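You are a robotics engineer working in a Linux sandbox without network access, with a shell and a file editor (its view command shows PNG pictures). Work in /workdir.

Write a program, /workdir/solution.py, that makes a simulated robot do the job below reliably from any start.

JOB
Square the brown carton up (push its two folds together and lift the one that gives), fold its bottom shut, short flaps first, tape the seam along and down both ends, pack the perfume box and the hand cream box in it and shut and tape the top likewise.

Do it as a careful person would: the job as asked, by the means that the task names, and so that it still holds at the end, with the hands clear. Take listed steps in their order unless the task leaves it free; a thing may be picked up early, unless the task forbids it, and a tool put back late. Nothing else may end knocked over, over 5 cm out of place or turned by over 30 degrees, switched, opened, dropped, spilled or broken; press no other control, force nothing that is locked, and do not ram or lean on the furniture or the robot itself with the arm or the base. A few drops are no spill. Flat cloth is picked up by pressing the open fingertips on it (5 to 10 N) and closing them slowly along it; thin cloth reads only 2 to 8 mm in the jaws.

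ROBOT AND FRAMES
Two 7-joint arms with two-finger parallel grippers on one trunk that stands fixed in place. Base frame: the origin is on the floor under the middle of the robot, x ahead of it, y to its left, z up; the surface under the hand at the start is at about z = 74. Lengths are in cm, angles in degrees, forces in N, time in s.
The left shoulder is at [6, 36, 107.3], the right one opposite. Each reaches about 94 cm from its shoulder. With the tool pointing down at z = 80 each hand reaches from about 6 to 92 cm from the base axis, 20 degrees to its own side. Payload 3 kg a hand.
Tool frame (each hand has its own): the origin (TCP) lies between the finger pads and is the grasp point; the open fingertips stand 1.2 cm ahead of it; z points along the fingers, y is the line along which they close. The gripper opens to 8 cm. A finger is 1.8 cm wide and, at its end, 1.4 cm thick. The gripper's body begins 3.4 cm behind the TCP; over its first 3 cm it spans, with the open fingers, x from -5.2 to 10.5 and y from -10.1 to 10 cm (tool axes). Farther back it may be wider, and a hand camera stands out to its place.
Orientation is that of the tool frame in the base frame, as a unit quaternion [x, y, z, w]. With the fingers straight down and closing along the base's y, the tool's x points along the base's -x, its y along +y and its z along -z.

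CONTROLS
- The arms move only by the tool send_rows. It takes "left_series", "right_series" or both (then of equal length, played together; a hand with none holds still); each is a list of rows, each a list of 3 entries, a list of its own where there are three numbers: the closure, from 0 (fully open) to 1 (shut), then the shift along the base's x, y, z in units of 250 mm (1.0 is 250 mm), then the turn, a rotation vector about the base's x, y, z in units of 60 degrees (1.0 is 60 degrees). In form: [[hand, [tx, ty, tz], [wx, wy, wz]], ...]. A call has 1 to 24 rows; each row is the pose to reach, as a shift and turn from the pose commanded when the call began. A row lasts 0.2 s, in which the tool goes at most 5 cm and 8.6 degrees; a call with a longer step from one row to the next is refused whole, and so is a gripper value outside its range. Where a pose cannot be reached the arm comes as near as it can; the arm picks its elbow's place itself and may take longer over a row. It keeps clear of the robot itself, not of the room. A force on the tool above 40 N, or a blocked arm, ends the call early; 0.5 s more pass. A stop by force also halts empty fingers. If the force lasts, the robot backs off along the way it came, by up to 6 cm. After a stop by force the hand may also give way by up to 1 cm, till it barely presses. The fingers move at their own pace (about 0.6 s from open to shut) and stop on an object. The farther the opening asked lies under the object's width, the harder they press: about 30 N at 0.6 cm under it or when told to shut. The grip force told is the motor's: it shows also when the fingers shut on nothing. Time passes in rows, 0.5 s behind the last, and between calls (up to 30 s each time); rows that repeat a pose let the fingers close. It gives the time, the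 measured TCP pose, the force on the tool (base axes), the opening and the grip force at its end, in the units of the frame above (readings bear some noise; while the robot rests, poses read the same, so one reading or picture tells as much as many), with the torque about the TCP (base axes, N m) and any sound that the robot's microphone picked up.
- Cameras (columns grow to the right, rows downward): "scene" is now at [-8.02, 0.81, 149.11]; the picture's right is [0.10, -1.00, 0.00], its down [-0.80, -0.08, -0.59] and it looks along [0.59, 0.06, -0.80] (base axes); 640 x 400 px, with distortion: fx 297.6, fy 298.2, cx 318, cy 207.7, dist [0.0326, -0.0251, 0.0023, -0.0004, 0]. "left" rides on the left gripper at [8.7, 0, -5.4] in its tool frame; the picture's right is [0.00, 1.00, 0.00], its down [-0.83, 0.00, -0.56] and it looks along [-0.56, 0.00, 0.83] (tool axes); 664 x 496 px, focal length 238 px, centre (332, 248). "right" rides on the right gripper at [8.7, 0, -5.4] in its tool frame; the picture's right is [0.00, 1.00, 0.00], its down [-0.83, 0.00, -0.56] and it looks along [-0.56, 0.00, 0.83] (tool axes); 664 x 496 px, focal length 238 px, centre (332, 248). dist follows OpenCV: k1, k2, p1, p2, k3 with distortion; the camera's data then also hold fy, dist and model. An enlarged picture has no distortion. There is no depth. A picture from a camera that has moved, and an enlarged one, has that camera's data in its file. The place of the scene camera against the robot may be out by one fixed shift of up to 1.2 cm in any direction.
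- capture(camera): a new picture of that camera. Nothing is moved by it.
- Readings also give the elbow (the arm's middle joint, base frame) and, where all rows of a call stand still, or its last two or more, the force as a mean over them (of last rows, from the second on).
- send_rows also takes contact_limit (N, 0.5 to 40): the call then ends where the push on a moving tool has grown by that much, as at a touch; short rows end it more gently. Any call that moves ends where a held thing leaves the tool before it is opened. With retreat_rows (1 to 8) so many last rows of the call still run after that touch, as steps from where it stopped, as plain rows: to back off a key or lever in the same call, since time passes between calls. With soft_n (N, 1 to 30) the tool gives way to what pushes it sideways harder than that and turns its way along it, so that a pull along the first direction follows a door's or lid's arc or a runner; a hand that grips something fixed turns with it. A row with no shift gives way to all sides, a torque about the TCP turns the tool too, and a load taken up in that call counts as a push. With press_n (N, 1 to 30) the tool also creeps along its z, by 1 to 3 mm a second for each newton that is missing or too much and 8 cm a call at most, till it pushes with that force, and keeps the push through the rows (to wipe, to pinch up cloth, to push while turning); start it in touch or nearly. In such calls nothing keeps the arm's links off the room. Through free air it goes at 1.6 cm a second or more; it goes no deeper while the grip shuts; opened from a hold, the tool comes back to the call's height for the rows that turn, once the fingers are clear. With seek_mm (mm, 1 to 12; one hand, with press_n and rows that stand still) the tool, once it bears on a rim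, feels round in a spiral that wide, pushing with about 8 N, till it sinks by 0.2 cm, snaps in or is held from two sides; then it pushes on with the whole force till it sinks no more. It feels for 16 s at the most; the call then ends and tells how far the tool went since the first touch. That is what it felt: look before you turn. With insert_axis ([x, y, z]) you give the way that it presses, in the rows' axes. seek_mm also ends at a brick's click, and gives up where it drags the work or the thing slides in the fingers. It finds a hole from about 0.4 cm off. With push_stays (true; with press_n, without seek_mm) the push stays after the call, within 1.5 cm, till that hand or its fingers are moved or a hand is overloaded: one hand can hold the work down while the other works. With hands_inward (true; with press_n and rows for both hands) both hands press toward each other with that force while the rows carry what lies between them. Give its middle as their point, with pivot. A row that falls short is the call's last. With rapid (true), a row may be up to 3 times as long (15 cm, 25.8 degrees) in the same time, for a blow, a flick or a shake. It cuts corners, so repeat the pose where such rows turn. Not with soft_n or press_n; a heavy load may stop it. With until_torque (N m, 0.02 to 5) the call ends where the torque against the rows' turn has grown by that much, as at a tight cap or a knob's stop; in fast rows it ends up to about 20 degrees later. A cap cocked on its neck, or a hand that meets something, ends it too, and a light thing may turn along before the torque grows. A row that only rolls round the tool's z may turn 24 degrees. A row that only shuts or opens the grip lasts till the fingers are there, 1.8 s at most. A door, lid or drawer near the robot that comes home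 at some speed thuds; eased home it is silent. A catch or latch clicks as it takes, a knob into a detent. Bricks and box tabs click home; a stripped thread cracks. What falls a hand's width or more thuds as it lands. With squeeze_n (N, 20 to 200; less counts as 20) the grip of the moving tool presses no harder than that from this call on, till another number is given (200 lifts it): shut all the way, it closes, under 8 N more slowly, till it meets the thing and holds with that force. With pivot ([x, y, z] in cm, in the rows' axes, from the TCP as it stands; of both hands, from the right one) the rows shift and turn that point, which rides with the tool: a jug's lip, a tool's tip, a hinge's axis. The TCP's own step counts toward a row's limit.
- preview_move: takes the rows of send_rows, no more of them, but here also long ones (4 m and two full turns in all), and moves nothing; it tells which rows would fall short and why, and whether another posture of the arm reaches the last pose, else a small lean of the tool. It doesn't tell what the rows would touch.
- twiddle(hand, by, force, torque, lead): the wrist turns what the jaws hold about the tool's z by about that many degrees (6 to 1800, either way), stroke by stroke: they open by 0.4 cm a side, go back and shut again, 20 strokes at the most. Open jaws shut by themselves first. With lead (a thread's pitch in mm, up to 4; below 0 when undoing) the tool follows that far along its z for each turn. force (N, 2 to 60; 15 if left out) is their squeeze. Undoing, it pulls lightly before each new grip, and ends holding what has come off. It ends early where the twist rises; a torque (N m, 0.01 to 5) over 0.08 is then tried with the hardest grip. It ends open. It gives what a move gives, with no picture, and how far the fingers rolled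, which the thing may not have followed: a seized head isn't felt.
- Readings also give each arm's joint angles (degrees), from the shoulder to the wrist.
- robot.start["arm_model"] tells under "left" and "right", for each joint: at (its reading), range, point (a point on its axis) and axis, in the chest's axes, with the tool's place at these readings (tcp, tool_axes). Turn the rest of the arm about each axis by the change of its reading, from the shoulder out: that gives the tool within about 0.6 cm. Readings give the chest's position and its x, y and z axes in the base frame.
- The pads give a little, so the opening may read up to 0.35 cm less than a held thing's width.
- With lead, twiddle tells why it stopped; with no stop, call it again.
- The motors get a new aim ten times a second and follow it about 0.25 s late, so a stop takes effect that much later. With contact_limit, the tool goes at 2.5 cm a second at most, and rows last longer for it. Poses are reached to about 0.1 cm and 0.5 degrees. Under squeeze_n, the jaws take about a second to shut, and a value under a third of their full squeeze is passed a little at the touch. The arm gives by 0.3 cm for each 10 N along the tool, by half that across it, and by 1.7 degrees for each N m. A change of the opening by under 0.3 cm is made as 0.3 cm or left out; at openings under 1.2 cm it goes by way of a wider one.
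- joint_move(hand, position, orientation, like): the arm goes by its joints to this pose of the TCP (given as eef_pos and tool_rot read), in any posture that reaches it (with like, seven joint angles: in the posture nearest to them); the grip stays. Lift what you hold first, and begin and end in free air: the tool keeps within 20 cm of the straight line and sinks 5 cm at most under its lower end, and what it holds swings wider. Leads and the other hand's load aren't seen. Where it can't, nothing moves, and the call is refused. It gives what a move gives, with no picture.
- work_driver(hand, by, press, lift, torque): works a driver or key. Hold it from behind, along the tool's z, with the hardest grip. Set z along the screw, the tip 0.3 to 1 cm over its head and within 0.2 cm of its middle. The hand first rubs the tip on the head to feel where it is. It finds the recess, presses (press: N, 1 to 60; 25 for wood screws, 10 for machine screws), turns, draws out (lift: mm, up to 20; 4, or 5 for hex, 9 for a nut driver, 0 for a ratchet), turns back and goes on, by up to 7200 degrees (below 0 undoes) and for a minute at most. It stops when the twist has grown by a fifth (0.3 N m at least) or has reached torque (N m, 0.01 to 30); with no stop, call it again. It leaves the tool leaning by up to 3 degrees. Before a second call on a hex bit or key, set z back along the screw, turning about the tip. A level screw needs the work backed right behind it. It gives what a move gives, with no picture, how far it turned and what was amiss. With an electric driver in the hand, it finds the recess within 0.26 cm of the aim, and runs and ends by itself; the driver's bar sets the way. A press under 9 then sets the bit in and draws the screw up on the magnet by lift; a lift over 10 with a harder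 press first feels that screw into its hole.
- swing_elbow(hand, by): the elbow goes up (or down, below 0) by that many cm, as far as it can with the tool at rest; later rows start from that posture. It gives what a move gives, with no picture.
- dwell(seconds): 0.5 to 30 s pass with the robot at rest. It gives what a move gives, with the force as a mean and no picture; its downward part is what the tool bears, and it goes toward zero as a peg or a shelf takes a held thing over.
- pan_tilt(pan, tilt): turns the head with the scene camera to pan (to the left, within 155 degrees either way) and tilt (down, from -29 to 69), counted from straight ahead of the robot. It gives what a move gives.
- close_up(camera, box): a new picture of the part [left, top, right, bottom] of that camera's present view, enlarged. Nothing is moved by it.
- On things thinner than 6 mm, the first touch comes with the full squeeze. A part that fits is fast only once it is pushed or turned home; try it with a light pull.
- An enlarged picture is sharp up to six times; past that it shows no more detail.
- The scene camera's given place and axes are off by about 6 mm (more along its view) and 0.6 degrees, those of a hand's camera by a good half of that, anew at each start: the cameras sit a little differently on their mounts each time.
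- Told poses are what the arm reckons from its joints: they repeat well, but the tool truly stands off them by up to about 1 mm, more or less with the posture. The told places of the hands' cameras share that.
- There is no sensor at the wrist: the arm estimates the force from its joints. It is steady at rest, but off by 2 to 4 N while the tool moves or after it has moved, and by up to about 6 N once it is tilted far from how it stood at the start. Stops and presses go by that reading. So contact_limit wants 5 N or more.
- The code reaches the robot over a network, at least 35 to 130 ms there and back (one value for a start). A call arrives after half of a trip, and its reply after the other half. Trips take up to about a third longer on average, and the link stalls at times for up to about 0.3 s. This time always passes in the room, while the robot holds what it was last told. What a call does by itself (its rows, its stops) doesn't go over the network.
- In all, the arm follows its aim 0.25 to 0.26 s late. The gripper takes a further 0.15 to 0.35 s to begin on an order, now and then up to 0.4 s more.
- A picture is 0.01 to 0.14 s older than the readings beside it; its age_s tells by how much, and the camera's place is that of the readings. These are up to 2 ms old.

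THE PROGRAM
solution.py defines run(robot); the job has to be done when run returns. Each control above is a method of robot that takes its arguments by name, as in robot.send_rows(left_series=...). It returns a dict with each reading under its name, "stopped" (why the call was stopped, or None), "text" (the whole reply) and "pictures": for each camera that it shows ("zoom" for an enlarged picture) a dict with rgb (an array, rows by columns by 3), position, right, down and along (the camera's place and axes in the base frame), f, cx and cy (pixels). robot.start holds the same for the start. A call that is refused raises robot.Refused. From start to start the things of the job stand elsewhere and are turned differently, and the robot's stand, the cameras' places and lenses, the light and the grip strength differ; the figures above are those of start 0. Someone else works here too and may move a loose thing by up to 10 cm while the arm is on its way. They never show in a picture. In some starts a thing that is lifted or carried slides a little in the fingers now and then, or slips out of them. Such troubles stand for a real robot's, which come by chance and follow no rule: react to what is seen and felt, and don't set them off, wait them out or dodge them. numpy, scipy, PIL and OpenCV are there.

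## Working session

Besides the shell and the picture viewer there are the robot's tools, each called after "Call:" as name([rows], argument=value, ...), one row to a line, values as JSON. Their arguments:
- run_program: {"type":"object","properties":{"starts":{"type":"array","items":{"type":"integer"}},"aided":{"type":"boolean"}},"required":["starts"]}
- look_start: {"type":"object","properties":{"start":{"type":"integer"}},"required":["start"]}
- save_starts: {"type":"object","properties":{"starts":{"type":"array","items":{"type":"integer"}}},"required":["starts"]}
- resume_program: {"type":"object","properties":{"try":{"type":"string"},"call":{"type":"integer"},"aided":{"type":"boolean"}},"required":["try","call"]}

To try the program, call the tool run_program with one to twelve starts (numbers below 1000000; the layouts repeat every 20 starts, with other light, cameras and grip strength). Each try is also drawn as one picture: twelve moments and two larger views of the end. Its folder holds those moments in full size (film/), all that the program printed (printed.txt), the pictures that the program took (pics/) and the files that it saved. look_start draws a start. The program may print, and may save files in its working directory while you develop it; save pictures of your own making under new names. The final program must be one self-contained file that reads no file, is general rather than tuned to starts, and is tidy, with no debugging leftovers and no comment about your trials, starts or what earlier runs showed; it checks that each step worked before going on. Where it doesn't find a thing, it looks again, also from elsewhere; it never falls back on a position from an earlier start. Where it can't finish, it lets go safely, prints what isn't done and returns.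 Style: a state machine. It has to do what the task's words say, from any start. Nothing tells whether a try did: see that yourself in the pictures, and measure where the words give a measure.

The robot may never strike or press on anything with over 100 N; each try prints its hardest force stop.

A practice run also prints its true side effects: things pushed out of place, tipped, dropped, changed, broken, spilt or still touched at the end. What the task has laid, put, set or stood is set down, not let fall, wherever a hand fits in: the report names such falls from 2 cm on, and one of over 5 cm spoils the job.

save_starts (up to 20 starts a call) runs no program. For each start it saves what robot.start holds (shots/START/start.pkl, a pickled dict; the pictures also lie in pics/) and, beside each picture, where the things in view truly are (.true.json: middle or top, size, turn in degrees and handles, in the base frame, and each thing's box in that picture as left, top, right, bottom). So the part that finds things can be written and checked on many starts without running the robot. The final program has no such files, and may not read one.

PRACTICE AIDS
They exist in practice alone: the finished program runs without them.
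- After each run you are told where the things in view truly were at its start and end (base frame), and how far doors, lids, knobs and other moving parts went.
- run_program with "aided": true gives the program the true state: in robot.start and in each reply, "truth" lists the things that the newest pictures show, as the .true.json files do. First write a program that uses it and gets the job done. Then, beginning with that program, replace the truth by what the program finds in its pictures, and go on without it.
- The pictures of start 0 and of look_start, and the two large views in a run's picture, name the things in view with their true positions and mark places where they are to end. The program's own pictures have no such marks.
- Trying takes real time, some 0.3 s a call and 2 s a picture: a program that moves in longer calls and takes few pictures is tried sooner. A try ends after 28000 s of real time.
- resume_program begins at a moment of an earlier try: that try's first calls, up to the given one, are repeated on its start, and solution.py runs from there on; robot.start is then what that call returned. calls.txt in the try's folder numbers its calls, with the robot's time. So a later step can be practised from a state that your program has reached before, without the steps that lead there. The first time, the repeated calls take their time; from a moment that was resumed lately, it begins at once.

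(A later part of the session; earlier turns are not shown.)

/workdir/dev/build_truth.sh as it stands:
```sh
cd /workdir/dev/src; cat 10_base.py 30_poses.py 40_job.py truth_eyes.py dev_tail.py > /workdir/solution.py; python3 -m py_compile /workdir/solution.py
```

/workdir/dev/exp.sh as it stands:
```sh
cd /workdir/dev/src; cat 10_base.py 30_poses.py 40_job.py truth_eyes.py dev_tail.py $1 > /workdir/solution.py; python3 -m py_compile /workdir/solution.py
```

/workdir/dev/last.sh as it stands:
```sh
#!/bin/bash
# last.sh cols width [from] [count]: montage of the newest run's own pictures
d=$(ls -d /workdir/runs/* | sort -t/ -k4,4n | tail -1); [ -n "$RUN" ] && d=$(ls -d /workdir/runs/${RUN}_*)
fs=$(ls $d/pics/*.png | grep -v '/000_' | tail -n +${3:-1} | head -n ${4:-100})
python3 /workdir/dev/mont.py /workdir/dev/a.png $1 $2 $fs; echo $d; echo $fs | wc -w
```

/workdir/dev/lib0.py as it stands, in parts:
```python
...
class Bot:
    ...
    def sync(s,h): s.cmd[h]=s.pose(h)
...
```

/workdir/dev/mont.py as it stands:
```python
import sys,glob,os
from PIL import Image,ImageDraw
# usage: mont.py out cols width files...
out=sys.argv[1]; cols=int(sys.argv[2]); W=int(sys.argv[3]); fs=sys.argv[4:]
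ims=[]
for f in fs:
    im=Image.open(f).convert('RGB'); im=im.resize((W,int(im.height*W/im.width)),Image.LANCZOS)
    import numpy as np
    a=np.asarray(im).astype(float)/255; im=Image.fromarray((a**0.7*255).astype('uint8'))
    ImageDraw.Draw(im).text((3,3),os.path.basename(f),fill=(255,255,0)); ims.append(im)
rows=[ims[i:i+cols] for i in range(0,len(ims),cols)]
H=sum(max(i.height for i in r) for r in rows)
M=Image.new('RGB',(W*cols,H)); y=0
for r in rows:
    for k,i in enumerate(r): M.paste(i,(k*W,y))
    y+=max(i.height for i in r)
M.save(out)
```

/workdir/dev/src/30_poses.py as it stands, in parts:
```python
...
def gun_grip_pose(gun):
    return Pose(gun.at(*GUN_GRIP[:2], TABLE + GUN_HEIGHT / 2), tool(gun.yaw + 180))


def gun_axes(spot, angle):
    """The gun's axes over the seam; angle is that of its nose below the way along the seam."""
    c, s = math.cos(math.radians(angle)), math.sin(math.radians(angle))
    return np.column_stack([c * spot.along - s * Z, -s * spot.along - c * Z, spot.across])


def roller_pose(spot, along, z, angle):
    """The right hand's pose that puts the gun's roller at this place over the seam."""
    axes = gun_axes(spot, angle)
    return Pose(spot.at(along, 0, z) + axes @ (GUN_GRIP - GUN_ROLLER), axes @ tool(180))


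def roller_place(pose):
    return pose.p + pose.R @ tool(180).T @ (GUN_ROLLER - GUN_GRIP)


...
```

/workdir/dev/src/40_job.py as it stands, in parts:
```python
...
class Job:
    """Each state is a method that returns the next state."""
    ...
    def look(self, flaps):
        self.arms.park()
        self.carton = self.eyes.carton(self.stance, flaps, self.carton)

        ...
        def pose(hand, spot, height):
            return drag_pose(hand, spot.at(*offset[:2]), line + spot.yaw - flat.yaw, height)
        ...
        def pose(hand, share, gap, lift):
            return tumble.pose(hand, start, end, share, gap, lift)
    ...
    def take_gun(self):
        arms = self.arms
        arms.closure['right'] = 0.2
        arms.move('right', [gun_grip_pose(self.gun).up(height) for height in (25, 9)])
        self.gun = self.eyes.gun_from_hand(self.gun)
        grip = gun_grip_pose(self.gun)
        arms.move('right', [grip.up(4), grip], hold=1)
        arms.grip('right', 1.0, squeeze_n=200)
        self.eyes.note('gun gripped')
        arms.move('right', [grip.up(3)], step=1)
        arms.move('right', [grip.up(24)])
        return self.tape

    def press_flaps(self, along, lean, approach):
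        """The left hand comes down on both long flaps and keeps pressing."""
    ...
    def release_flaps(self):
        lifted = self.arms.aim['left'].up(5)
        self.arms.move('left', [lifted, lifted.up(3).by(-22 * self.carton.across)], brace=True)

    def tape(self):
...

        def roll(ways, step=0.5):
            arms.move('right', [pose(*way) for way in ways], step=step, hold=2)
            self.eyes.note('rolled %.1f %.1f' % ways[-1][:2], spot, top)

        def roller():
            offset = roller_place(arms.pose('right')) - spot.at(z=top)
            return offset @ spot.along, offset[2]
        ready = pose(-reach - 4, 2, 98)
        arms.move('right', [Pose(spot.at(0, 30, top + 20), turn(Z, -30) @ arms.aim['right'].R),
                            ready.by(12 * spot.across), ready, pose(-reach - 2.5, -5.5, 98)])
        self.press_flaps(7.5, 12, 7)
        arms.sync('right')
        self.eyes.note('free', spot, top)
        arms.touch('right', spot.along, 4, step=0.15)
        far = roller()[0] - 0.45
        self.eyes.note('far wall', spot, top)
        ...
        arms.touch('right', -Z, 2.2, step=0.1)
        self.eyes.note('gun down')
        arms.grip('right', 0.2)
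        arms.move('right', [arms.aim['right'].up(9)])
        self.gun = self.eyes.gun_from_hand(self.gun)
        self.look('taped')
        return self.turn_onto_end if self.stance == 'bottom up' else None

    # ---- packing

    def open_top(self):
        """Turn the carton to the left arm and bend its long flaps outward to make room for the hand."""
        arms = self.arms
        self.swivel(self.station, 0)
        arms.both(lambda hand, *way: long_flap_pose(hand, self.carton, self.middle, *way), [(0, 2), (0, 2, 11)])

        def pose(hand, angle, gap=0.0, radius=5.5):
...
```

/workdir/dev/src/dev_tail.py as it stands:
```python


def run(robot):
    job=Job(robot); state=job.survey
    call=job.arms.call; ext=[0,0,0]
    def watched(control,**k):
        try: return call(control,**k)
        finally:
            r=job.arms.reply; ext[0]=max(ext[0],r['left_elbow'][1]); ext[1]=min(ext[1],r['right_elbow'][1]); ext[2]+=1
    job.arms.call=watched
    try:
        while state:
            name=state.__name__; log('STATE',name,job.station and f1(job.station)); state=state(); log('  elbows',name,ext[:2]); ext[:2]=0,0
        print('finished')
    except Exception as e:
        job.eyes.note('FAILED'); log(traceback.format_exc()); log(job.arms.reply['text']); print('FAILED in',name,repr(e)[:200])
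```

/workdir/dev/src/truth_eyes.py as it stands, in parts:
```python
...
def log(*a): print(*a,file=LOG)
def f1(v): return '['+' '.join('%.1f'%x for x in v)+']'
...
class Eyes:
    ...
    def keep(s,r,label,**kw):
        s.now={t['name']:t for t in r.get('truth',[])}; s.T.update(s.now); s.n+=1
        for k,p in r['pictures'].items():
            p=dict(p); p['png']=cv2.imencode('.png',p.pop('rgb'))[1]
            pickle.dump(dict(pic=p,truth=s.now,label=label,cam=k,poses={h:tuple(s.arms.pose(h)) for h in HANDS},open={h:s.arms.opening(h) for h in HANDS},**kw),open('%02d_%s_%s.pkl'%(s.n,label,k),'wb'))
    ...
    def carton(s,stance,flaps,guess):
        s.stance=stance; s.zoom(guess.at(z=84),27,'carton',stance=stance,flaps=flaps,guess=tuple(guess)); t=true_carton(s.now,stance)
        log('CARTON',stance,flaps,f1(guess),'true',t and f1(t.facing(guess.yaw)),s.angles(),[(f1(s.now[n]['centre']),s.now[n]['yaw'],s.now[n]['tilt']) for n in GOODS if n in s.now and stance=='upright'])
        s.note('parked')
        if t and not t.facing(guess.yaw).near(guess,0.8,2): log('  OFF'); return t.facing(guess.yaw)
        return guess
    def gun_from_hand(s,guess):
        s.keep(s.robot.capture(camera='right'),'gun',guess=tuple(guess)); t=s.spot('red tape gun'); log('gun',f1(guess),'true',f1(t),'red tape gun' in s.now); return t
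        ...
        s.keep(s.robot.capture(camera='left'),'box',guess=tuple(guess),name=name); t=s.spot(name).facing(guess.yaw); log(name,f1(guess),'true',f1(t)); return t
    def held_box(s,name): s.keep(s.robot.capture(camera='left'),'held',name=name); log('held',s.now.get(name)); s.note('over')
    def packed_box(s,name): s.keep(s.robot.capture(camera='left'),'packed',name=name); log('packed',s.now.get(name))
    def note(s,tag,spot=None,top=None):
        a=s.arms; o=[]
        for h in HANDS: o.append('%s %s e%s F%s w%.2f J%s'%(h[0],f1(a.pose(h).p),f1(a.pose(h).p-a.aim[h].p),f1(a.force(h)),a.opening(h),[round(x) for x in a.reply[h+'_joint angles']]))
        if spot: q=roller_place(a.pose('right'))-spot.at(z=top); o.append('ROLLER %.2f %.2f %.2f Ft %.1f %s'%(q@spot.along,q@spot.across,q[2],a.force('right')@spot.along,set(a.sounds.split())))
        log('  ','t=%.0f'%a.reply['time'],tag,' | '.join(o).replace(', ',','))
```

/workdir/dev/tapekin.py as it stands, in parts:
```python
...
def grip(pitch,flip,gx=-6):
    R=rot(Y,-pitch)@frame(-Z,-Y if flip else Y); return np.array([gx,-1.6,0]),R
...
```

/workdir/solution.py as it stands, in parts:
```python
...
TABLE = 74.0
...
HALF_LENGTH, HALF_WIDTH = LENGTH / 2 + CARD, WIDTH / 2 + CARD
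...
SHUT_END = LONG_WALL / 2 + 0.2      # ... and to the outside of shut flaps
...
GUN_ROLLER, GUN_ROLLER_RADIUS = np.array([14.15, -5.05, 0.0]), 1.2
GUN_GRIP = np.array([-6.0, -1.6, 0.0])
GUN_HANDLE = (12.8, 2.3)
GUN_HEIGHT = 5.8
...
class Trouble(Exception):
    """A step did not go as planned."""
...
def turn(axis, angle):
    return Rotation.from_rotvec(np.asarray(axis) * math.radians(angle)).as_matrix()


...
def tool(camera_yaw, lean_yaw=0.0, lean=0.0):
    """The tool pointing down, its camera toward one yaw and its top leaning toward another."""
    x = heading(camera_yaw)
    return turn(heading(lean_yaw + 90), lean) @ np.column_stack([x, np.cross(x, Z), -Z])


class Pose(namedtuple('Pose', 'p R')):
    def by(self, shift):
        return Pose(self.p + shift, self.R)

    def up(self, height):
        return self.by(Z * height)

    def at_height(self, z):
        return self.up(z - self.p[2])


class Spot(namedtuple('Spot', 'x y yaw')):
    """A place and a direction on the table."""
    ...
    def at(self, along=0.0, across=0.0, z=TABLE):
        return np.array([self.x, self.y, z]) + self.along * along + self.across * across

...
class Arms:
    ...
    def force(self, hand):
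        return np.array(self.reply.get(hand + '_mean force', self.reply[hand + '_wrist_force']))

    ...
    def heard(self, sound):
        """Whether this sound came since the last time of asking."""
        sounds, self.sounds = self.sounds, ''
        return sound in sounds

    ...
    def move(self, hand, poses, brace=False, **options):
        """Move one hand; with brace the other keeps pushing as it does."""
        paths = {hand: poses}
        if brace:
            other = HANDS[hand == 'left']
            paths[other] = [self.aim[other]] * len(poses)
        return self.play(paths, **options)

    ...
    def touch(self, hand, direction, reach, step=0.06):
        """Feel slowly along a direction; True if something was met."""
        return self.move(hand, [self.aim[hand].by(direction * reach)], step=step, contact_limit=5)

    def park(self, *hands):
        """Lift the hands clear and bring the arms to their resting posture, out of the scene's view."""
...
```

Call:
resume_program(try="054_start4", call=83, aided=true)

```text
start 4: the program ran to its end; ended at 232 s after 36 calls; force stops 0; side effects: none; picture: runs/055_start4/film.png
truly, at the start (base frame, cm): brown carton middle [58.4, -10.5, 74.2], turned 43.0 degrees; perfume box middle [55.7, 18.7, 76.4], turned -45.0 degrees; brown carton inside top [61.3, -13.6, 81.8], turned 43.0 degrees; hand cream box middle [63.8, 27.5, 76.2], turned -40.0 degrees; brown carton left bottom flap middle [61.4, -18.9, 74.8], turned to 0.0 degrees (shut 90.0, open 0.0); brown carton left wall middle [55.8, -12.9, 74.8], turned to 2.0 degrees (shut 90.0, open 0.0); brown carton front bottom flap middle [64.3, -16.8, 74.2], turned to 0.0 degrees (shut 90.0, open 0.0); wooden tray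 middle [59.8, 23.1, 74.6], turned 47.0 degrees; red tape gun middle [60.7, -45.3, 76.9], turned -4.0 degrees; brown carton left top flap middle [50.2, -6.8, 74.8], turned to 0.0 degrees (shut 90.0, open 0.0); brown carton front top flap middle [52.5, -4.2, 74.2], turned to 0.0 degrees (shut 90.0, open 0.0); brown carton back top flap middle [63.5, 6.0, 75.1], turned to 0.0 degrees (shut 90.0, open 0.0); brown carton back bottom flap middle [75.3, -6.7, 75.1], turned to 0.0 degrees (shut 90.0, open 0.0); brown carton back wall middle [69.4, -0.3, 75.1], turned to 178.0 degrees (shut 90.0, open 0.0)
truly, at the end (base frame, cm): brown carton middle [49.0, -6.5, 86.4], turned -155.0 degrees; perfume box middle [55.7, 18.7, 76.4], turned -45.0 degrees; hand cream box middle [63.8, 27.5, 76.2], turned -40.0 degrees; red tape gun middle [60.9, -45.1, 76.9], turned -4.0 degrees; brown carton back wall middle [55.6, -20.4, 86.4], turned to 89.6 degrees (shut 90.0, open 0.0); brown carton back top flap middle [55.5, -20.3, 77.8], turned to 1.0 degrees (shut 90.0, open 0.0); brown carton back bottom flap middle [54.3, -17.7, 93.7], turned to 50.3 degrees (shut 90.0, open 0.0); brown carton right wall middle [42.1, -18.2, 86.4], turned to 90.4 degrees (shut 90.0, open 0.0); brown carton right bottom flap middle [45.6, -16.5, 90.5], turned to 94.3 degrees (shut 90.0, open 0.0); brown carton right top flap middle [42.1, -18.2, 78.2], turned to -0.1 degrees (shut 90.0, open 0.0); brown carton left bottom flap middle [59.0, -10.4, 90.7], turned to 92.6 degrees (shut 90.0, open 0.0); brown carton left wall middle [62.4, -8.8, 86.4], turned to 90.4 degrees (shut 90.0, open 0.0); brown carton front bottom flap middle [50.2, -9.2, 93.7], turned to 50.2 degrees (shut 90.0, open 0.0);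 brown carton left top flap middle [62.4, -8.8, 78.2], turned to 0.0 degrees (shut 90.0, open 0.0); wooden tray middle [59.8, 23.1, 74.6], turned 47.0 degrees; brown carton front top flap middle [49.0, -6.5, 77.8], turned to 0.1 degrees (shut 90.0, open 0.0)
truly, parts that move: brown carton left bottom flap turns from 90 (shut) to 0 (open) degrees: 0 at the start, 0 to 154.5 on the way, 92.6 at the end; brown carton left wall turns from 90 (shut) to 0 (open) degrees: 2 at the start, 2 to 135 on the way, 90.4 at the end; brown carton front bottom flap turns from 90 (shut) to 0 (open) degrees: 0 at the start, 0 to 90.5 on the way, 50.2 at the end; brown carton left top flap turns from 90 (shut) to 0 (open) degrees: 0 at the start, 0 to 0 on the way, 0 at the end; brown carton front top flap turns from 90 (shut) to 0 (open) degrees: 0 at the start, 0 to 0.6 on the way, 0.1 at the end; brown carton back top flap turns from 90 (shut) to 0 (open) degrees: 0 at the start, 0 to 1 on the way, 1 at the end; brown carton back bottom flap turns from 90 (shut) to 0 (open) degrees: 0 at the start, 0 to 90.5 on the way, 50.3 at the end; brown carton back wall turns from 90 (shut) to 0 (open) degrees: 178 at the start, 45 to 178 on the way, 89.6 at the end
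open t=190.3 6.36 0.2 [54.6 -46.4 76.9] [0.9 0.0 -1.2] [0.04, 0.12, 0.02] ([60.7, -45.3, 76.9], -4.0, 0)
shut t=193.1 2.18 21.2 [54.6 -46.4 76.9] [0.3 -0.9 -0.7] [0.21, -0.06, 0.14] ([60.7, -45.2, 76.9], -4.0, 0)
3 t=194.4 2.18 20.5 [54.6 -46.5 79.9] [1.7 0.1 -4.5] [-0.13, 0.31, -0.07] ([60.6, -45.2, 79.0], -4.0, 9)
12 t=195.4 2.18 21.3 [54.6 -46.5 88.9] [0.2 -0.5 -2.9] [0.03, -0.09, -0.11] ([59.5, -45.2, 85.1], -4.0, 37)
wait t=200.1 2.18 21.4 [54.6 -46.5 88.9] [0.5 -0.8 -4.7] [0.09, 0.33, -0.05] ([59.5, -45.1, 85.2], -4.0, 37)
24 t=201.3 2.18 21.1 [54.6 -46.5 100.8] [0.6 -0.1 -5.6] [0.05, 0.34, 0.09] ([59.2, -45.1, 96.7], -4.0, 42)
down t=205.5 2.18 20.7 [54.7 -46.5 77.3] [-0.3 -1.1 6.8] [-0.12, 0.03, -0.01] ([60.8, -45.2, 76.9], -4.0, 0)
off t=209.9 6.36 0.1 [54.6 -46.5 85.9] [0.8 0.3 -1.9] [0.12, 0.08, -0.11] ([60.7, -45.2, 76.9], -4.0, 0)
open t=212.7 6.36 0.0 [57.0 -46.5 76.9] [-0.1 0.2 -1.8] [-0.11, 0.04, -0.02] ([60.7, -45.2, 76.9], -4.0, 0)
shut t=215.6 2.18 21.2 [57.0 -46.5 76.9] [-0.0 -0.1 -1.5] [-0.03, -0.13, -0.05] ([60.8, -45.1, 76.9], -4.0, 0)
3 t=216.9 2.18 21.1 [56.9 -46.5 79.9] [0.2 -0.7 -6.4] [0.09, 0.42, 0.02] ([60.7, -45.1, 79.8], -4.0, 1)
12 t=217.9 2.18 21.0 [57.0 -46.6 88.9] [0.5 0.2 -6.0] [-0.04, 0.26, -0.08] ([60.6, -45.1, 87.6], -4.0, 19)
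wait t=222.5 2.18 21.0 [57.0 -46.6 88.9] [0.5 -0.2 -6.2] [0.01, 0.3, -0.04] ([60.6, -45.1, 87.6], -4.0, 19)
24 t=224.0 2.18 21.2 [56.9 -46.5 101.0] [-0.1 0.2 -5.2] [-0.09, 0.24, 0.01] ([60.5, -45.1, 99.7], -4.0, 19)
down t=228.2 2.18 20.9 [57.0 -46.5 77.1] [-0.1 1.0 -1.0] [-0.23, -0.17, 0.17] ([60.8, -45.1, 76.9], -4.0, 0)
off t=232.1 6.4 0.0 [57.0 -46.5 85.9] [1.2 -0.5 -1.5] [0.15, 0.13, 0.1] ([60.9, -45.1, 76.9], -4.0, 0)
```

```bash
cd /workdir
cat > /tmp/e.py <<'E'

def run(robot):
    job=Job(robot); arms=job.arms; E=job.eyes
    arms.closure['left']=0
    arms.move('left',[Pose(np.array([55,10,105.]),tool(100)),Pose(np.array([68,-2,98.]),tool(25)),Pose(np.array([68,-2,88.]),tool(25))])
    robot.capture(camera='left'); robot.close_up(camera='left',box=[150,100,510,370])
E
bash dev/exp.sh /tmp/e.py
```

```text
(no output)
```

Call:
resume_program(try="054_start3", call=229)

```text
start 3: the program ran to its end; ended at 565 s after 3 calls; force stops 0; side effects: none; picture: runs/056_start3/film.png
truly, at the start (base frame, cm): brown carton middle [45.5, -8.5, 74.2], turned -90.0 degrees; perfume box middle [49.5, 28.8, 76.4], turned -154.0 degrees; brown carton inside top [41.2, -8.5, 81.8], turned -90.0 degrees; hand cream box middle [55.3, 18.2, 76.2], turned -149.0 degrees; brown carton back top flap middle [54.1, -23.5, 75.1], turned to 0.0 degrees (shut 90.0, open 0.0); wooden tray middle [52.4, 23.5, 74.6], turned -61.0 degrees; brown carton back wall middle [45.5, -23.5, 75.1], turned to 178.0 degrees (shut 90.0, open 0.0); brown carton front top flap middle [54.1, -8.5, 74.2], turned to 0.0 degrees (shut 90.0, open 0.0); brown carton left top flap middle [53.7, -5.0, 74.8], turned to 0.0 degrees (shut 90.0, open 0.0); brown carton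 left wall middle [45.5, -5.0, 74.8], turned to 2.0 degrees (shut 90.0, open 0.0); carton leaflet middle [85.5, -16.0, 87.3], turned -90.0 degrees; brown carton back bottom flap middle [36.8, -23.5, 75.1], turned to 0.0 degrees (shut 90.0, open 0.0); brown carton front bottom flap middle [36.8, -8.5, 74.2], turned to 0.0 degrees (shut 90.0, open 0.0); brown carton left bottom flap middle [37.2, -5.0, 74.8], turned to 0.0 degrees (shut 90.0, open 0.0); red tape gun middle [47.6, -47.0, 76.9], turned 0.0 degrees
truly, at the end (base frame, cm): brown carton middle [49.7, -2.0, 79.0], turned 26.0 degrees; brown carton right top flap middle [59.8, -5.8, 83.2], turned to 93.9 degrees (shut 90.0, open 0.0); brown carton right wall middle [63.2, -4.1, 79.0], turned to 89.2 degrees (shut 90.0, open 0.0); brown carton right bottom flap middle [59.7, -5.8, 74.7], turned to 91.8 degrees (shut 90.0, open 0.0); brown carton back top flap middle [54.8, -12.4, 83.8], turned to 90.5 degrees (shut 90.0, open 0.0); brown carton front top flap middle [51.3, -5.5, 83.8], turned to 90.5 degrees (shut 90.0, open 0.0); brown carton back wall middle [56.5, -15.8, 79.0], turned to 90.8 degrees (shut 90.0, open 0.0); carton leaflet middle [85.5, -16.0, 87.3], turned -90.0 degrees; brown carton left top flap middle [46.4, -12.1, 83.2], turned to 93.0 degrees (shut 90.0, open 0.0); brown carton left wall middle [43.0, -13.8, 79.0], turned to 89.2 degrees (shut 90.0, open 0.0); wooden tray middle [52.4, 23.5, 74.6], turned -62.0 degrees; red tape gun middle [47.8, -46.8, 76.9], turned 0.0 degrees
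truly, parts that move: brown carton back top flap turns from 90 (shut) to 0 (open) degrees: 0 at the start, -94.9 to 90.5 on the way, 90.5 at the end; brown carton back wall turns from 90 (shut) to 0 (open) degrees: 178 at the start, 45 to 178 on the way, 90.8 at the end; brown carton front top flap turns from 90 (shut) to 0 (open) degrees: 0 at the start, -94.7 to 90.5 on the way, 90.5 at the end; brown carton left top flap turns from 90 (shut) to 0 (open) degrees: 0 at the start, 0 to 155.1 on the way, 93 at the end; brown carton left wall turns from 90 (shut) to 0 (open) degrees: 2 at the start, 2 to 135 on the way, 89.2 at the end; brown carton back bottom flap turns from 90 (shut) to 0 (open) degrees: 0 at the start, 0 to 90.6 on the way, 90.2 at the end; brown carton front bottom flap turns from 90 (shut) to 0 (open) degrees: 0 at the start, 0 to 90.5 on the way, 90.2 at the end; brown carton left bottom flap turns from 90 (shut) to 0 (open) degrees: 0 at the start, 0 to 155.9 on the way, 90.6 at the end
```

```bash
cd /workdir && RUN=056 dev/last.sh 2 660; grep -n "heard" runs/054_start3/calls.txt | head
```

```text
/workdir/runs/056_start3
3
```

View /workdir/dev/a.png

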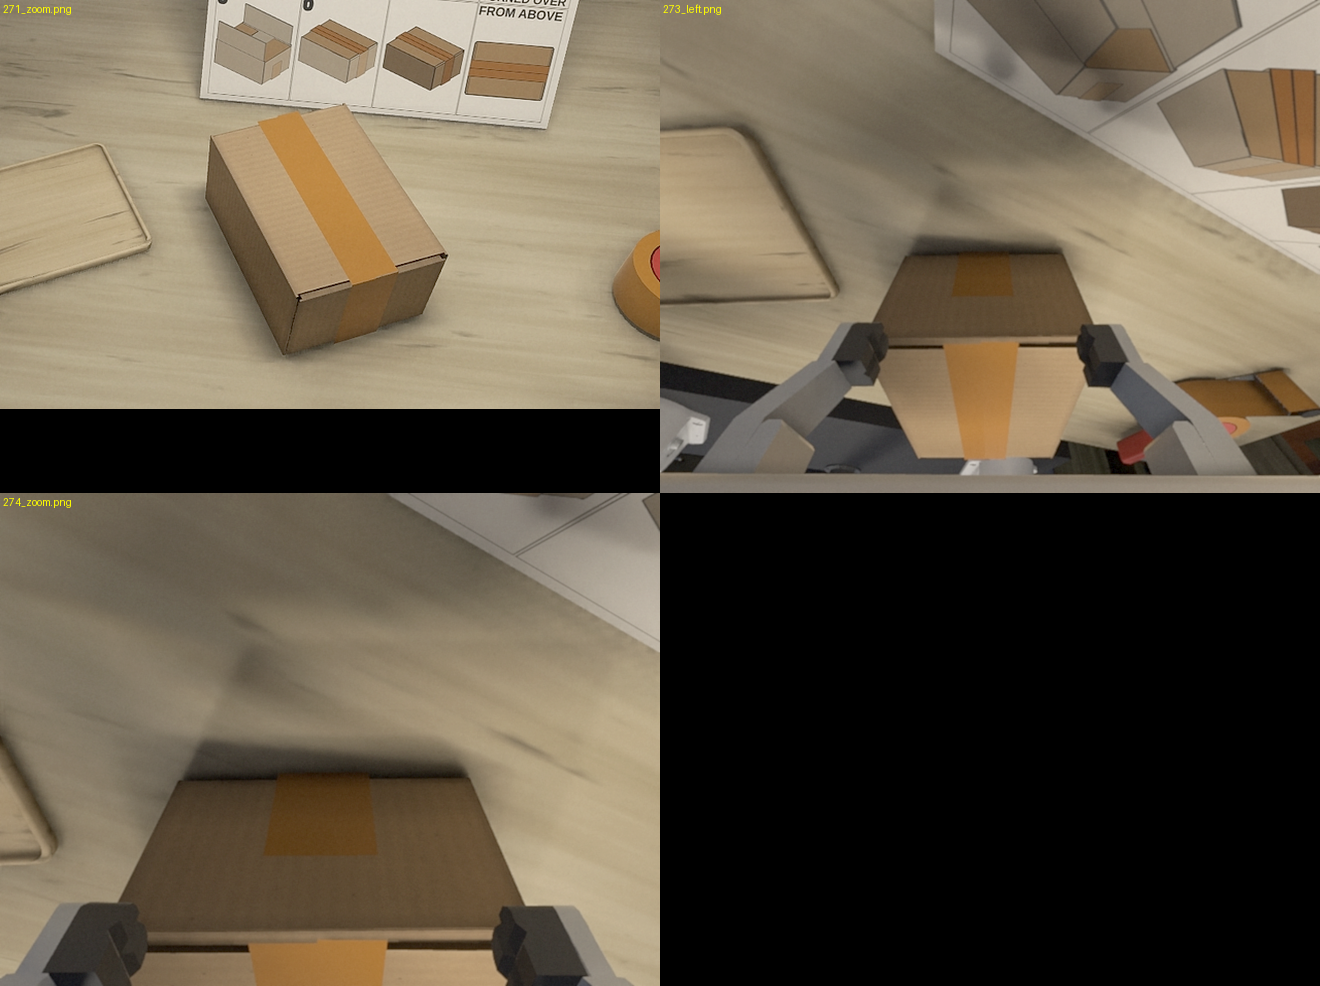

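```bash
cd /workdir
awk '$2>470 && $2<505' runs/054_start3/calls.txt; grep -n "def tape\|def roll" -A3 dev/steps.py | head -30; grep -i "heard" -B2 -A1 runs/046*/printed.txt | cut -c1-200 | head -40
```

```text
196 470.2 s send_rows
197 472.0 s send_rows
198 477.4 s send_rows
199 480.4 s send_rows
200 482.8 s send_rows
201 485.2 s send_rows
202 490.7 s send_rows
203 495.7 s send_rows
204 499.7 s send_rows
205 503.4 s send_rows
127:def tape(b,c,a,top):
128-    e,w=yawv(a); b.c=c; b.a=a; C=np.array([*c,top]); G=lambda *x:gun_at(c,a,*x)
129-    H=lambda z:holder(c,a,z,7.5,-25,12,0)
130-    play(b,{'left':[H(top+12),H(top+5.5)]}); play(b,{'left':[H(top-0.6)]},step=0.8,hold=2); b.keep=['left']; shot(b,C,20,'holding'); cartpose(b); J(b)
free roller -14.18 -0.13 78.97 F t0.0 w0.0 z0.0 L t0.4 w-0.2 z14.5 w 2.2 
wall roller -12.43 -0.09 79.04 F t-3.6 w0.6 z0.9 L t0.6 w-0.1 z14.4 w 2.2 
-5 roller -5.14 -0.07 85.05 F t-0.1 w1.2 z4.5 L t0.5 w-0.0 z14.2 w 2.2 ['heard: rip']
9 roller 8.85 0.01 84.96 F t-1.0 w1.5 z4.5 L t2.6 w0.7 z0.3 w 2.18 ['heard: rip']
backed roller 8.80 -0.03 84.99 F t-0.9 w1.1 z5.5 L t3.4 w-3.6 z8.2 w 2.18 
```

```bash
cd /workdir && cat > /tmp/e.py <<'E'

def run(robot):
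    job=Job(robot); arms=job.arms; E=job.eyes; arms.closure={'left':0.0,'right':1.0}
    spot=job.carton=Spot(53,-9,205); job.stance='upright'; top=84.0
    def pose(along,h,a): return roller_pose(spot,along,top+h,a)
    F0=arms.force('right')
    def rep(tag):
        q=roller_place(arms.pose('right'))-spot.at(z=top); F=arms.force('right')-F0
        print(tag,'%.2f %.2f %.2f'%(q@spot.along,q@spot.across,q[2]),'Ft %.1f Fz %.1f'%(F@spot.along,F[2]),arms.sounds); arms.sounds=''
    def go(*w,step=0.5): arms.move('right',[pose(*w)],step=step,hold=2); rep(w)
    for e in (-13,-12.7,-12.5,-12.3,-12.1): go(e,-5.5,98,step=0.2)
    for h in (-4.5,-3.5,-2.5,-1.5,-0.7,-0.3): go(-12.1,h,98)
    for w in ((-12.1,0.3),(-12.0,0.7),(-11.7,1.2),(-11.3,1.3),(-10.9,1.2),(-10.5,0.9),(-9,0.9),(-5,0.9)): go(*w,98)
    job.release_flaps(); rep('rel')
    for w in ((0,0.85,108),(5,0.8,120),(9,0.75,130)): go(*w,step=1)
    arms.move('left',[Pose(np.array([55,10,105.]),tool(100)),Pose(np.array([68,-2,98.]),tool(25)),Pose(np.array([68,-2,88.]),tool(25))],brace=True)
    robot.capture(camera='left')
E
bash dev/exp.sh /tmp/e.py
```

```text
(no output)
```

Call:
resume_program(try="054_start3", call=201)

```text
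start 3: the program ran to its end; ended at 530 s after 25 calls; force stops 0; side effects: parcel gun is still touched; picture: runs/057_start3/film.png
truly, at the start (base frame, cm): brown carton middle [45.5, -8.5, 74.2], turned -90.0 degrees; perfume box middle [49.5, 28.8, 76.4], turned -154.0 degrees; brown carton inside top [41.2, -8.5, 81.8], turned -90.0 degrees; hand cream box middle [55.3, 18.2, 76.2], turned -149.0 degrees; brown carton back top flap middle [54.1, -23.5, 75.1], turned to 0.0 degrees (shut 90.0, open 0.0); wooden tray middle [52.4, 23.5, 74.6], turned -61.0 degrees; brown carton back wall middle [45.5, -23.5, 75.1], turned to 178.0 degrees (shut 90.0, open 0.0); brown carton front top flap middle [54.1, -8.5, 74.2], turned to 0.0 degrees (shut 90.0, open 0.0); brown carton left top flap middle [53.7, -5.0, 74.8], turned to 0.0 degrees (shut 90.0, open 0.0); brown carton left wall middle [45.5, -5.0, 74.8], turned to 2.0 degrees (shut 90.0, open 0.0); carton leaflet middle [85.5, -16.0, 87.3], turned -90.0 degrees; brown carton back bottom flap middle [36.8, -23.5, 75.1], turned to 0.0 degrees (shut 90.0, open 0.0); brown carton front bottom flap middle [36.8, -8.5, 74.2], turned to 0.0 degrees (shut 90.0, open 0.0); brown carton left bottom flap middle [37.2, -5.0, 74.8], turned to 0.0 degrees (shut 90.0, open 0.0); red tape gun middle [47.6, -47.0, 76.9], turned 0.0 degrees
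truly, at the end (base frame, cm): brown carton middle [49.6, -2.1, 79.0], turned 26.0 degrees; red tape gun middle [40.3, -14.9, 99.1], turned 25.0 degrees; brown carton right wall middle [63.1, -4.1, 79.0], turned to 89.2 degrees (shut 90.0, open 0.0); brown carton right top flap middle [59.7, -5.8, 83.2], turned to 93.9 degrees (shut 90.0, open 0.0); brown carton back top flap middle [54.8, -12.4, 83.8], turned to 90.5 degrees (shut 90.0, open 0.0); brown carton front top flap middle [51.2, -5.5, 83.8], turned to 90.5 degrees (shut 90.0, open 0.0); brown carton back wall middle [56.4, -15.8, 79.0], turned to 90.8 degrees (shut 90.0, open 0.0); carton leaflet middle [85.5, -16.0, 87.3], turned -90.0 degrees; brown carton left top flap middle [46.3, -12.1, 83.2], turned to 93.0 degrees (shut 90.0, open 0.0); brown carton left wall middle [42.9, -13.8, 79.0], turned to 89.2 degrees (shut 90.0, open 0.0); wooden tray middle [52.4, 23.5, 74.6], turned -62.0 degrees
truly, parts that move: brown carton back top flap turns from 90 (shut) to 0 (open) degrees: 0 at the start, -94.9 to 90.5 on the way, 90.5 at the end; brown carton back wall turns from 90 (shut) to 0 (open) degrees: 178 at the start, 45 to 178 on the way, 90.8 at the end; brown carton front top flap turns from 90 (shut) to 0 (open) degrees: 0 at the start, -94.7 to 90.5 on the way, 90.5 at the end; brown carton left top flap turns from 90 (shut) to 0 (open) degrees: 0 at the start, 0 to 155.1 on the way, 93 at the end; brown carton left wall turns from 90 (shut) to 0 (open) degrees: 2 at the start, 2 to 135 on the way, 89.2 at the end; brown carton back bottom flap turns from 90 (shut) to 0 (open) degrees: 0 at the start, 0 to 90.6 on the way, 90.2 at the end; brown carton front bottom flap turns from 90 (shut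) to 0 (open) degrees: 0 at the start, 0 to 90.5 on the way, 90.2 at the end; brown carton left bottom flap turns from 90 (shut) to 0 (open) degrees: 0 at the start, 0 to 155.9 on the way, 90.6 at the end
(-13, -5.5, 98) -13.02 -0.06 -5.50 Ft 1.3 Fz -0.9 
(-12.7, -5.5, 98) -12.71 -0.11 -5.52 Ft 1.1 Fz 0.0 
(-12.5, -5.5, 98) -12.44 -0.07 -5.52 Ft 0.5 Fz -0.0 
(-12.3, -5.5, 98) -12.50 -0.06 -5.50 Ft -0.6 Fz -0.1 
(-12.1, -5.5, 98) -12.51 -0.14 -5.57 Ft -2.1 Fz -0.8 
(-12.1, -4.5, 98) -12.50 -0.04 -4.53 Ft -0.3 Fz -0.5 
(-12.1, -3.5, 98) -12.49 -0.02 -3.54 Ft -1.9 Fz -0.1 
(-12.1, -2.5, 98) -12.54 -0.03 -2.51 Ft -2.4 Fz -0.1 
(-12.1, -1.5, 98) -12.50 -0.05 -1.56 Ft -1.3 Fz -1.2 
(-12.1, -0.7, 98) -12.48 -0.06 -0.77 Ft -1.8 Fz -0.5 
(-12.1, -0.3, 98) -12.45 -0.07 -0.30 Ft -0.2 Fz -0.0 
(-12.1, 0.3, 98) -12.10 -0.08 0.28 Ft 0.4 Fz 0.2 
(-12.0, 0.7, 98) -11.97 -0.12 0.62 Ft 1.2 Fz -0.2 
(-11.7, 1.2, 98) -11.66 -0.09 1.20 Ft 0.9 Fz -1.2 
(-11.3, 1.3, 98) -11.26 -0.09 1.26 Ft 1.6 Fz -0.2 
(-10.9, 1.2, 98) -10.89 -0.08 1.19 Ft 1.8 Fz -0.6 
(-10.5, 0.9, 98) -10.66 -0.13 1.09 Ft -0.6 Fz 6.4 heard: rip
(-9, 0.9, 98) -9.10 -0.13 1.08 Ft -0.6 Fz 7.4 
(-5, 0.9, 98) -5.09 -0.10 1.06 Ft -0.5 Fz 7.7 heard: rip, rip
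rel -5.06 -0.14 1.10 Ft 0.5 Fz 9.8 
(0, 0.85, 108) -0.30 -0.07 1.05 Ft 0.6 Fz 7.8 heard: rip
(5, 0.8, 120) 4.70 -0.01 1.02 Ft 0.9 Fz 6.7 heard: rip, rip
(9, 0.75, 130) 8.66 -0.05 0.99 Ft 0.6 Fz 5.9 heard: rip
```

```bash
cd /workdir && python3 dev/mont.py dev/a.png 1 660 $(ls runs/057*/pics/*left.png | tail -1)
```

```text
(no output)
```

View /workdir/dev/a.png

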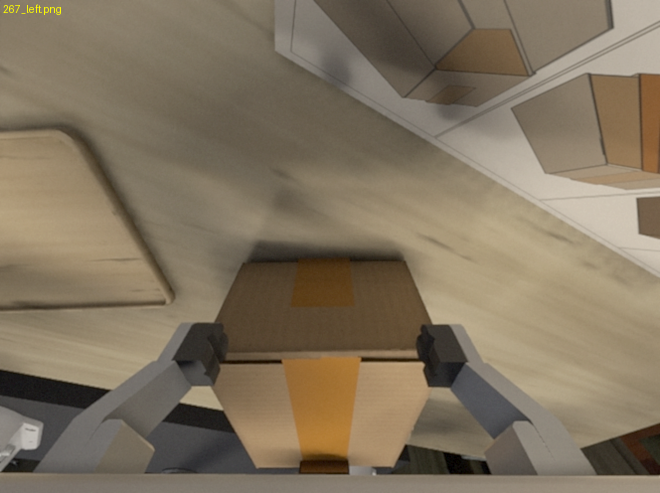

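```bash
cd /workdir
python3 - <<'E'
p='dev/src/10_base.py'; s=open(p).read()
s=s.replace("GUN_GRIP = np.array([-6.0, -1.6, 0.0])","GUN_GRIP = np.array([-3.8, -1.6, 0.0])")
open(p,'w').write(s)
p='dev/src/30_poses.py'; s=open(p).read()
s=s.replace('''def gun_axes(spot, angle):''','''def gun_raising(gun, seam_yaw):
    """Poses that tip the gun up over its nose, so that the grip never bears it level, and face it along the seam."""
    start, poses = gun_grip_pose(gun).p, []
    for share in np.linspace(0, 1, 19):
        pitch = math.radians(90 * share)
        height = (GUN_ROLLER[0] + GUN_ROLLER_RADIUS - GUN_GRIP[0]) * math.sin(pitch) + GUN_HEIGHT / 2 * math.cos(pitch)
        p = [start[0] - max(0, start[0] - 52) * share, start[1], TABLE + height + 0.3 + 4 * share ** 3]
        yaw = gun.yaw + (seam_yaw - 270 - gun.yaw) * share
        poses.append(Pose(np.array(p), turn(Z, yaw) @ turn(Y, 90 * share) @ tool(180)))
    return poses


def gun_axes(spot, angle):''')
open(p,'w').write(s)
p='dev/src/40_job.py'; s=open(p).read()
s=s.replace("""        self.eyes.note('gun gripped')
        arms.move('right', [grip.up(3)], step=1)
        arms.move('right', [grip.up(24)])
""","""        self.eyes.held_gun('gripped')
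        arms.move('right', gun_raising(self.gun, self.carton.yaw), step=2)
        self.eyes.held_gun('raised')
""")
a=s.index("        ready = pose(-reach - 4, 2, 98)"); b=s.index("    # ---- packing")
s=s[:a]+'''
        def lean(along, height, angle, way, give):
            """Press the roller on a wall until the wrist gives by that much; returns the wall's place."""
            for _ in range(5):
                roll([(along, height, angle)], step=0.25)
                gave = (along - roller()[0]) * way
                if gave > give / 2:
                    return roller()[0]
                along += way * min(0.8, give - gave)
            raise Trouble('the roller did not meet the wall')
        ready = pose(-reach - 4, 2, 98)
        arms.move('right', [arms.aim['right'].at_height(ready.p[2]), ready.by(12 * spot.across), ready,
                            pose(-reach - 2.5, -5.5, 98)])
        self.press_flaps(7.5, 12, 7)
        arms.sync('right')
        self.eyes.held_gun('ready')
        self.eyes.note('free', spot, top)
        far = lean(-reach + 0.4, -5.5, 98, 1, 0.85)
        roll([(far + 0.85, -5.5, 98), (far + 0.85, -3.5, 98)])
        roll([(far + 0.85, -0.3, 98), (far + 0.9, 0.7, 98), (far + 1.1, 1.4, 98), (far + 1.9, 1.6, 98)])
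        arms.touch('right', -Z, 1.4)
        level = roller()[1]
        self.eyes.note('top', spot, top)
        roll([(far + 1.9, level - 0.12, 98), (-5, level - 0.12, 98)])
        self.release_flaps()
        roll([(0, level - 0.17, 108), (5, level - 0.25, 120), (9, level - 0.3, 130)], step=1)
        self.press_flaps(-6, 0, 5)
        near = far + 2 * reach
        roll([(near - 1.6, level - 0.25, 136), (near - 0.8, level - 0.2, 139), (near + 0.3, level - 0.5, 140),
              (near + 0.7, -0.5, 140), (near + 0.7, -1.9, 140)])
        near = lean(near - 0.2, -1.9, 140, -1, 0.4)
        roll([(near - 0.4, -2, 140), (near - 0.4, -5.5, 140)])
        for angle, bite in ((134, 0.35), (129, 0.3), (124, 0.0), (119, -0.25)):
            roll([(near - bite, -5.5, angle)])
            if arms.heard('snap'):
                break
        arms.move('right', [pose(near + 4, -5.5, 125)], step=1)
        self.release_flaps()
        return self.return_gun

    def return_gun(self):
        arms, spot, top = self.arms, self.carton, self.middle + SHUT_END
        lowering = gun_raising(self.gun, spot.yaw)[::-1]
        away = roller_pose(spot, 16, top + 2, 100)
        arms.move('right', [away, away.by(14 * spot.across - 6 * spot.along), lowering[0].up(6), lowering[0]])
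        self.eyes.held_gun('back')
        arms.move('right', lowering, step=2)
        arms.touch('right', -Z, 0.8, step=0.1)
        self.eyes.note('gun down')
        arms.grip('right', 0.2)
        arms.move('right', [arms.aim['right'].up(9)])
        self.gun = self.eyes.gun_from_hand(self.gun)
        self.look('taped')
        end = -HALF_LENGTH - 4.5
        arms.move('left', [Pose(spot.at(end, -8, top + 14), tool(spot.yaw - 150)), Pose(spot.at(end, 0, top + 5), tool(spot.yaw - 180))])
        self.eyes.far_tail(spot, top)
        arms.park('left')
        return self.turn_onto_end if self.stance == 'bottom up' else None

'''+s[b:]
open(p,'w').write(s)
p='dev/src/truth_eyes.py'; s=open(p).read()
s=s.replace("    def held_box(","""    def far_tail(s,spot,top): s.keep(s.robot.capture(camera='left'),'tail',guess=tuple(spot),top=top)
    def held_gun(s,tag):
        s.keep(s.robot.capture(camera='right'),'heldgun',tag=tag); t=s.now.get('red tape gun'); P=s.arms.pose('right')
        log('heldgun',tag,s.arms.reply['right_gripper_force'],t and (f1(P.R.T@(t['centre']-P.p)),t['yaw'],t['tilt'])); s.note(tag)
    def held_box(""")
open(p,'w').write(s)
E
bash dev/build_truth.sh
```

```text
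(no output)
```

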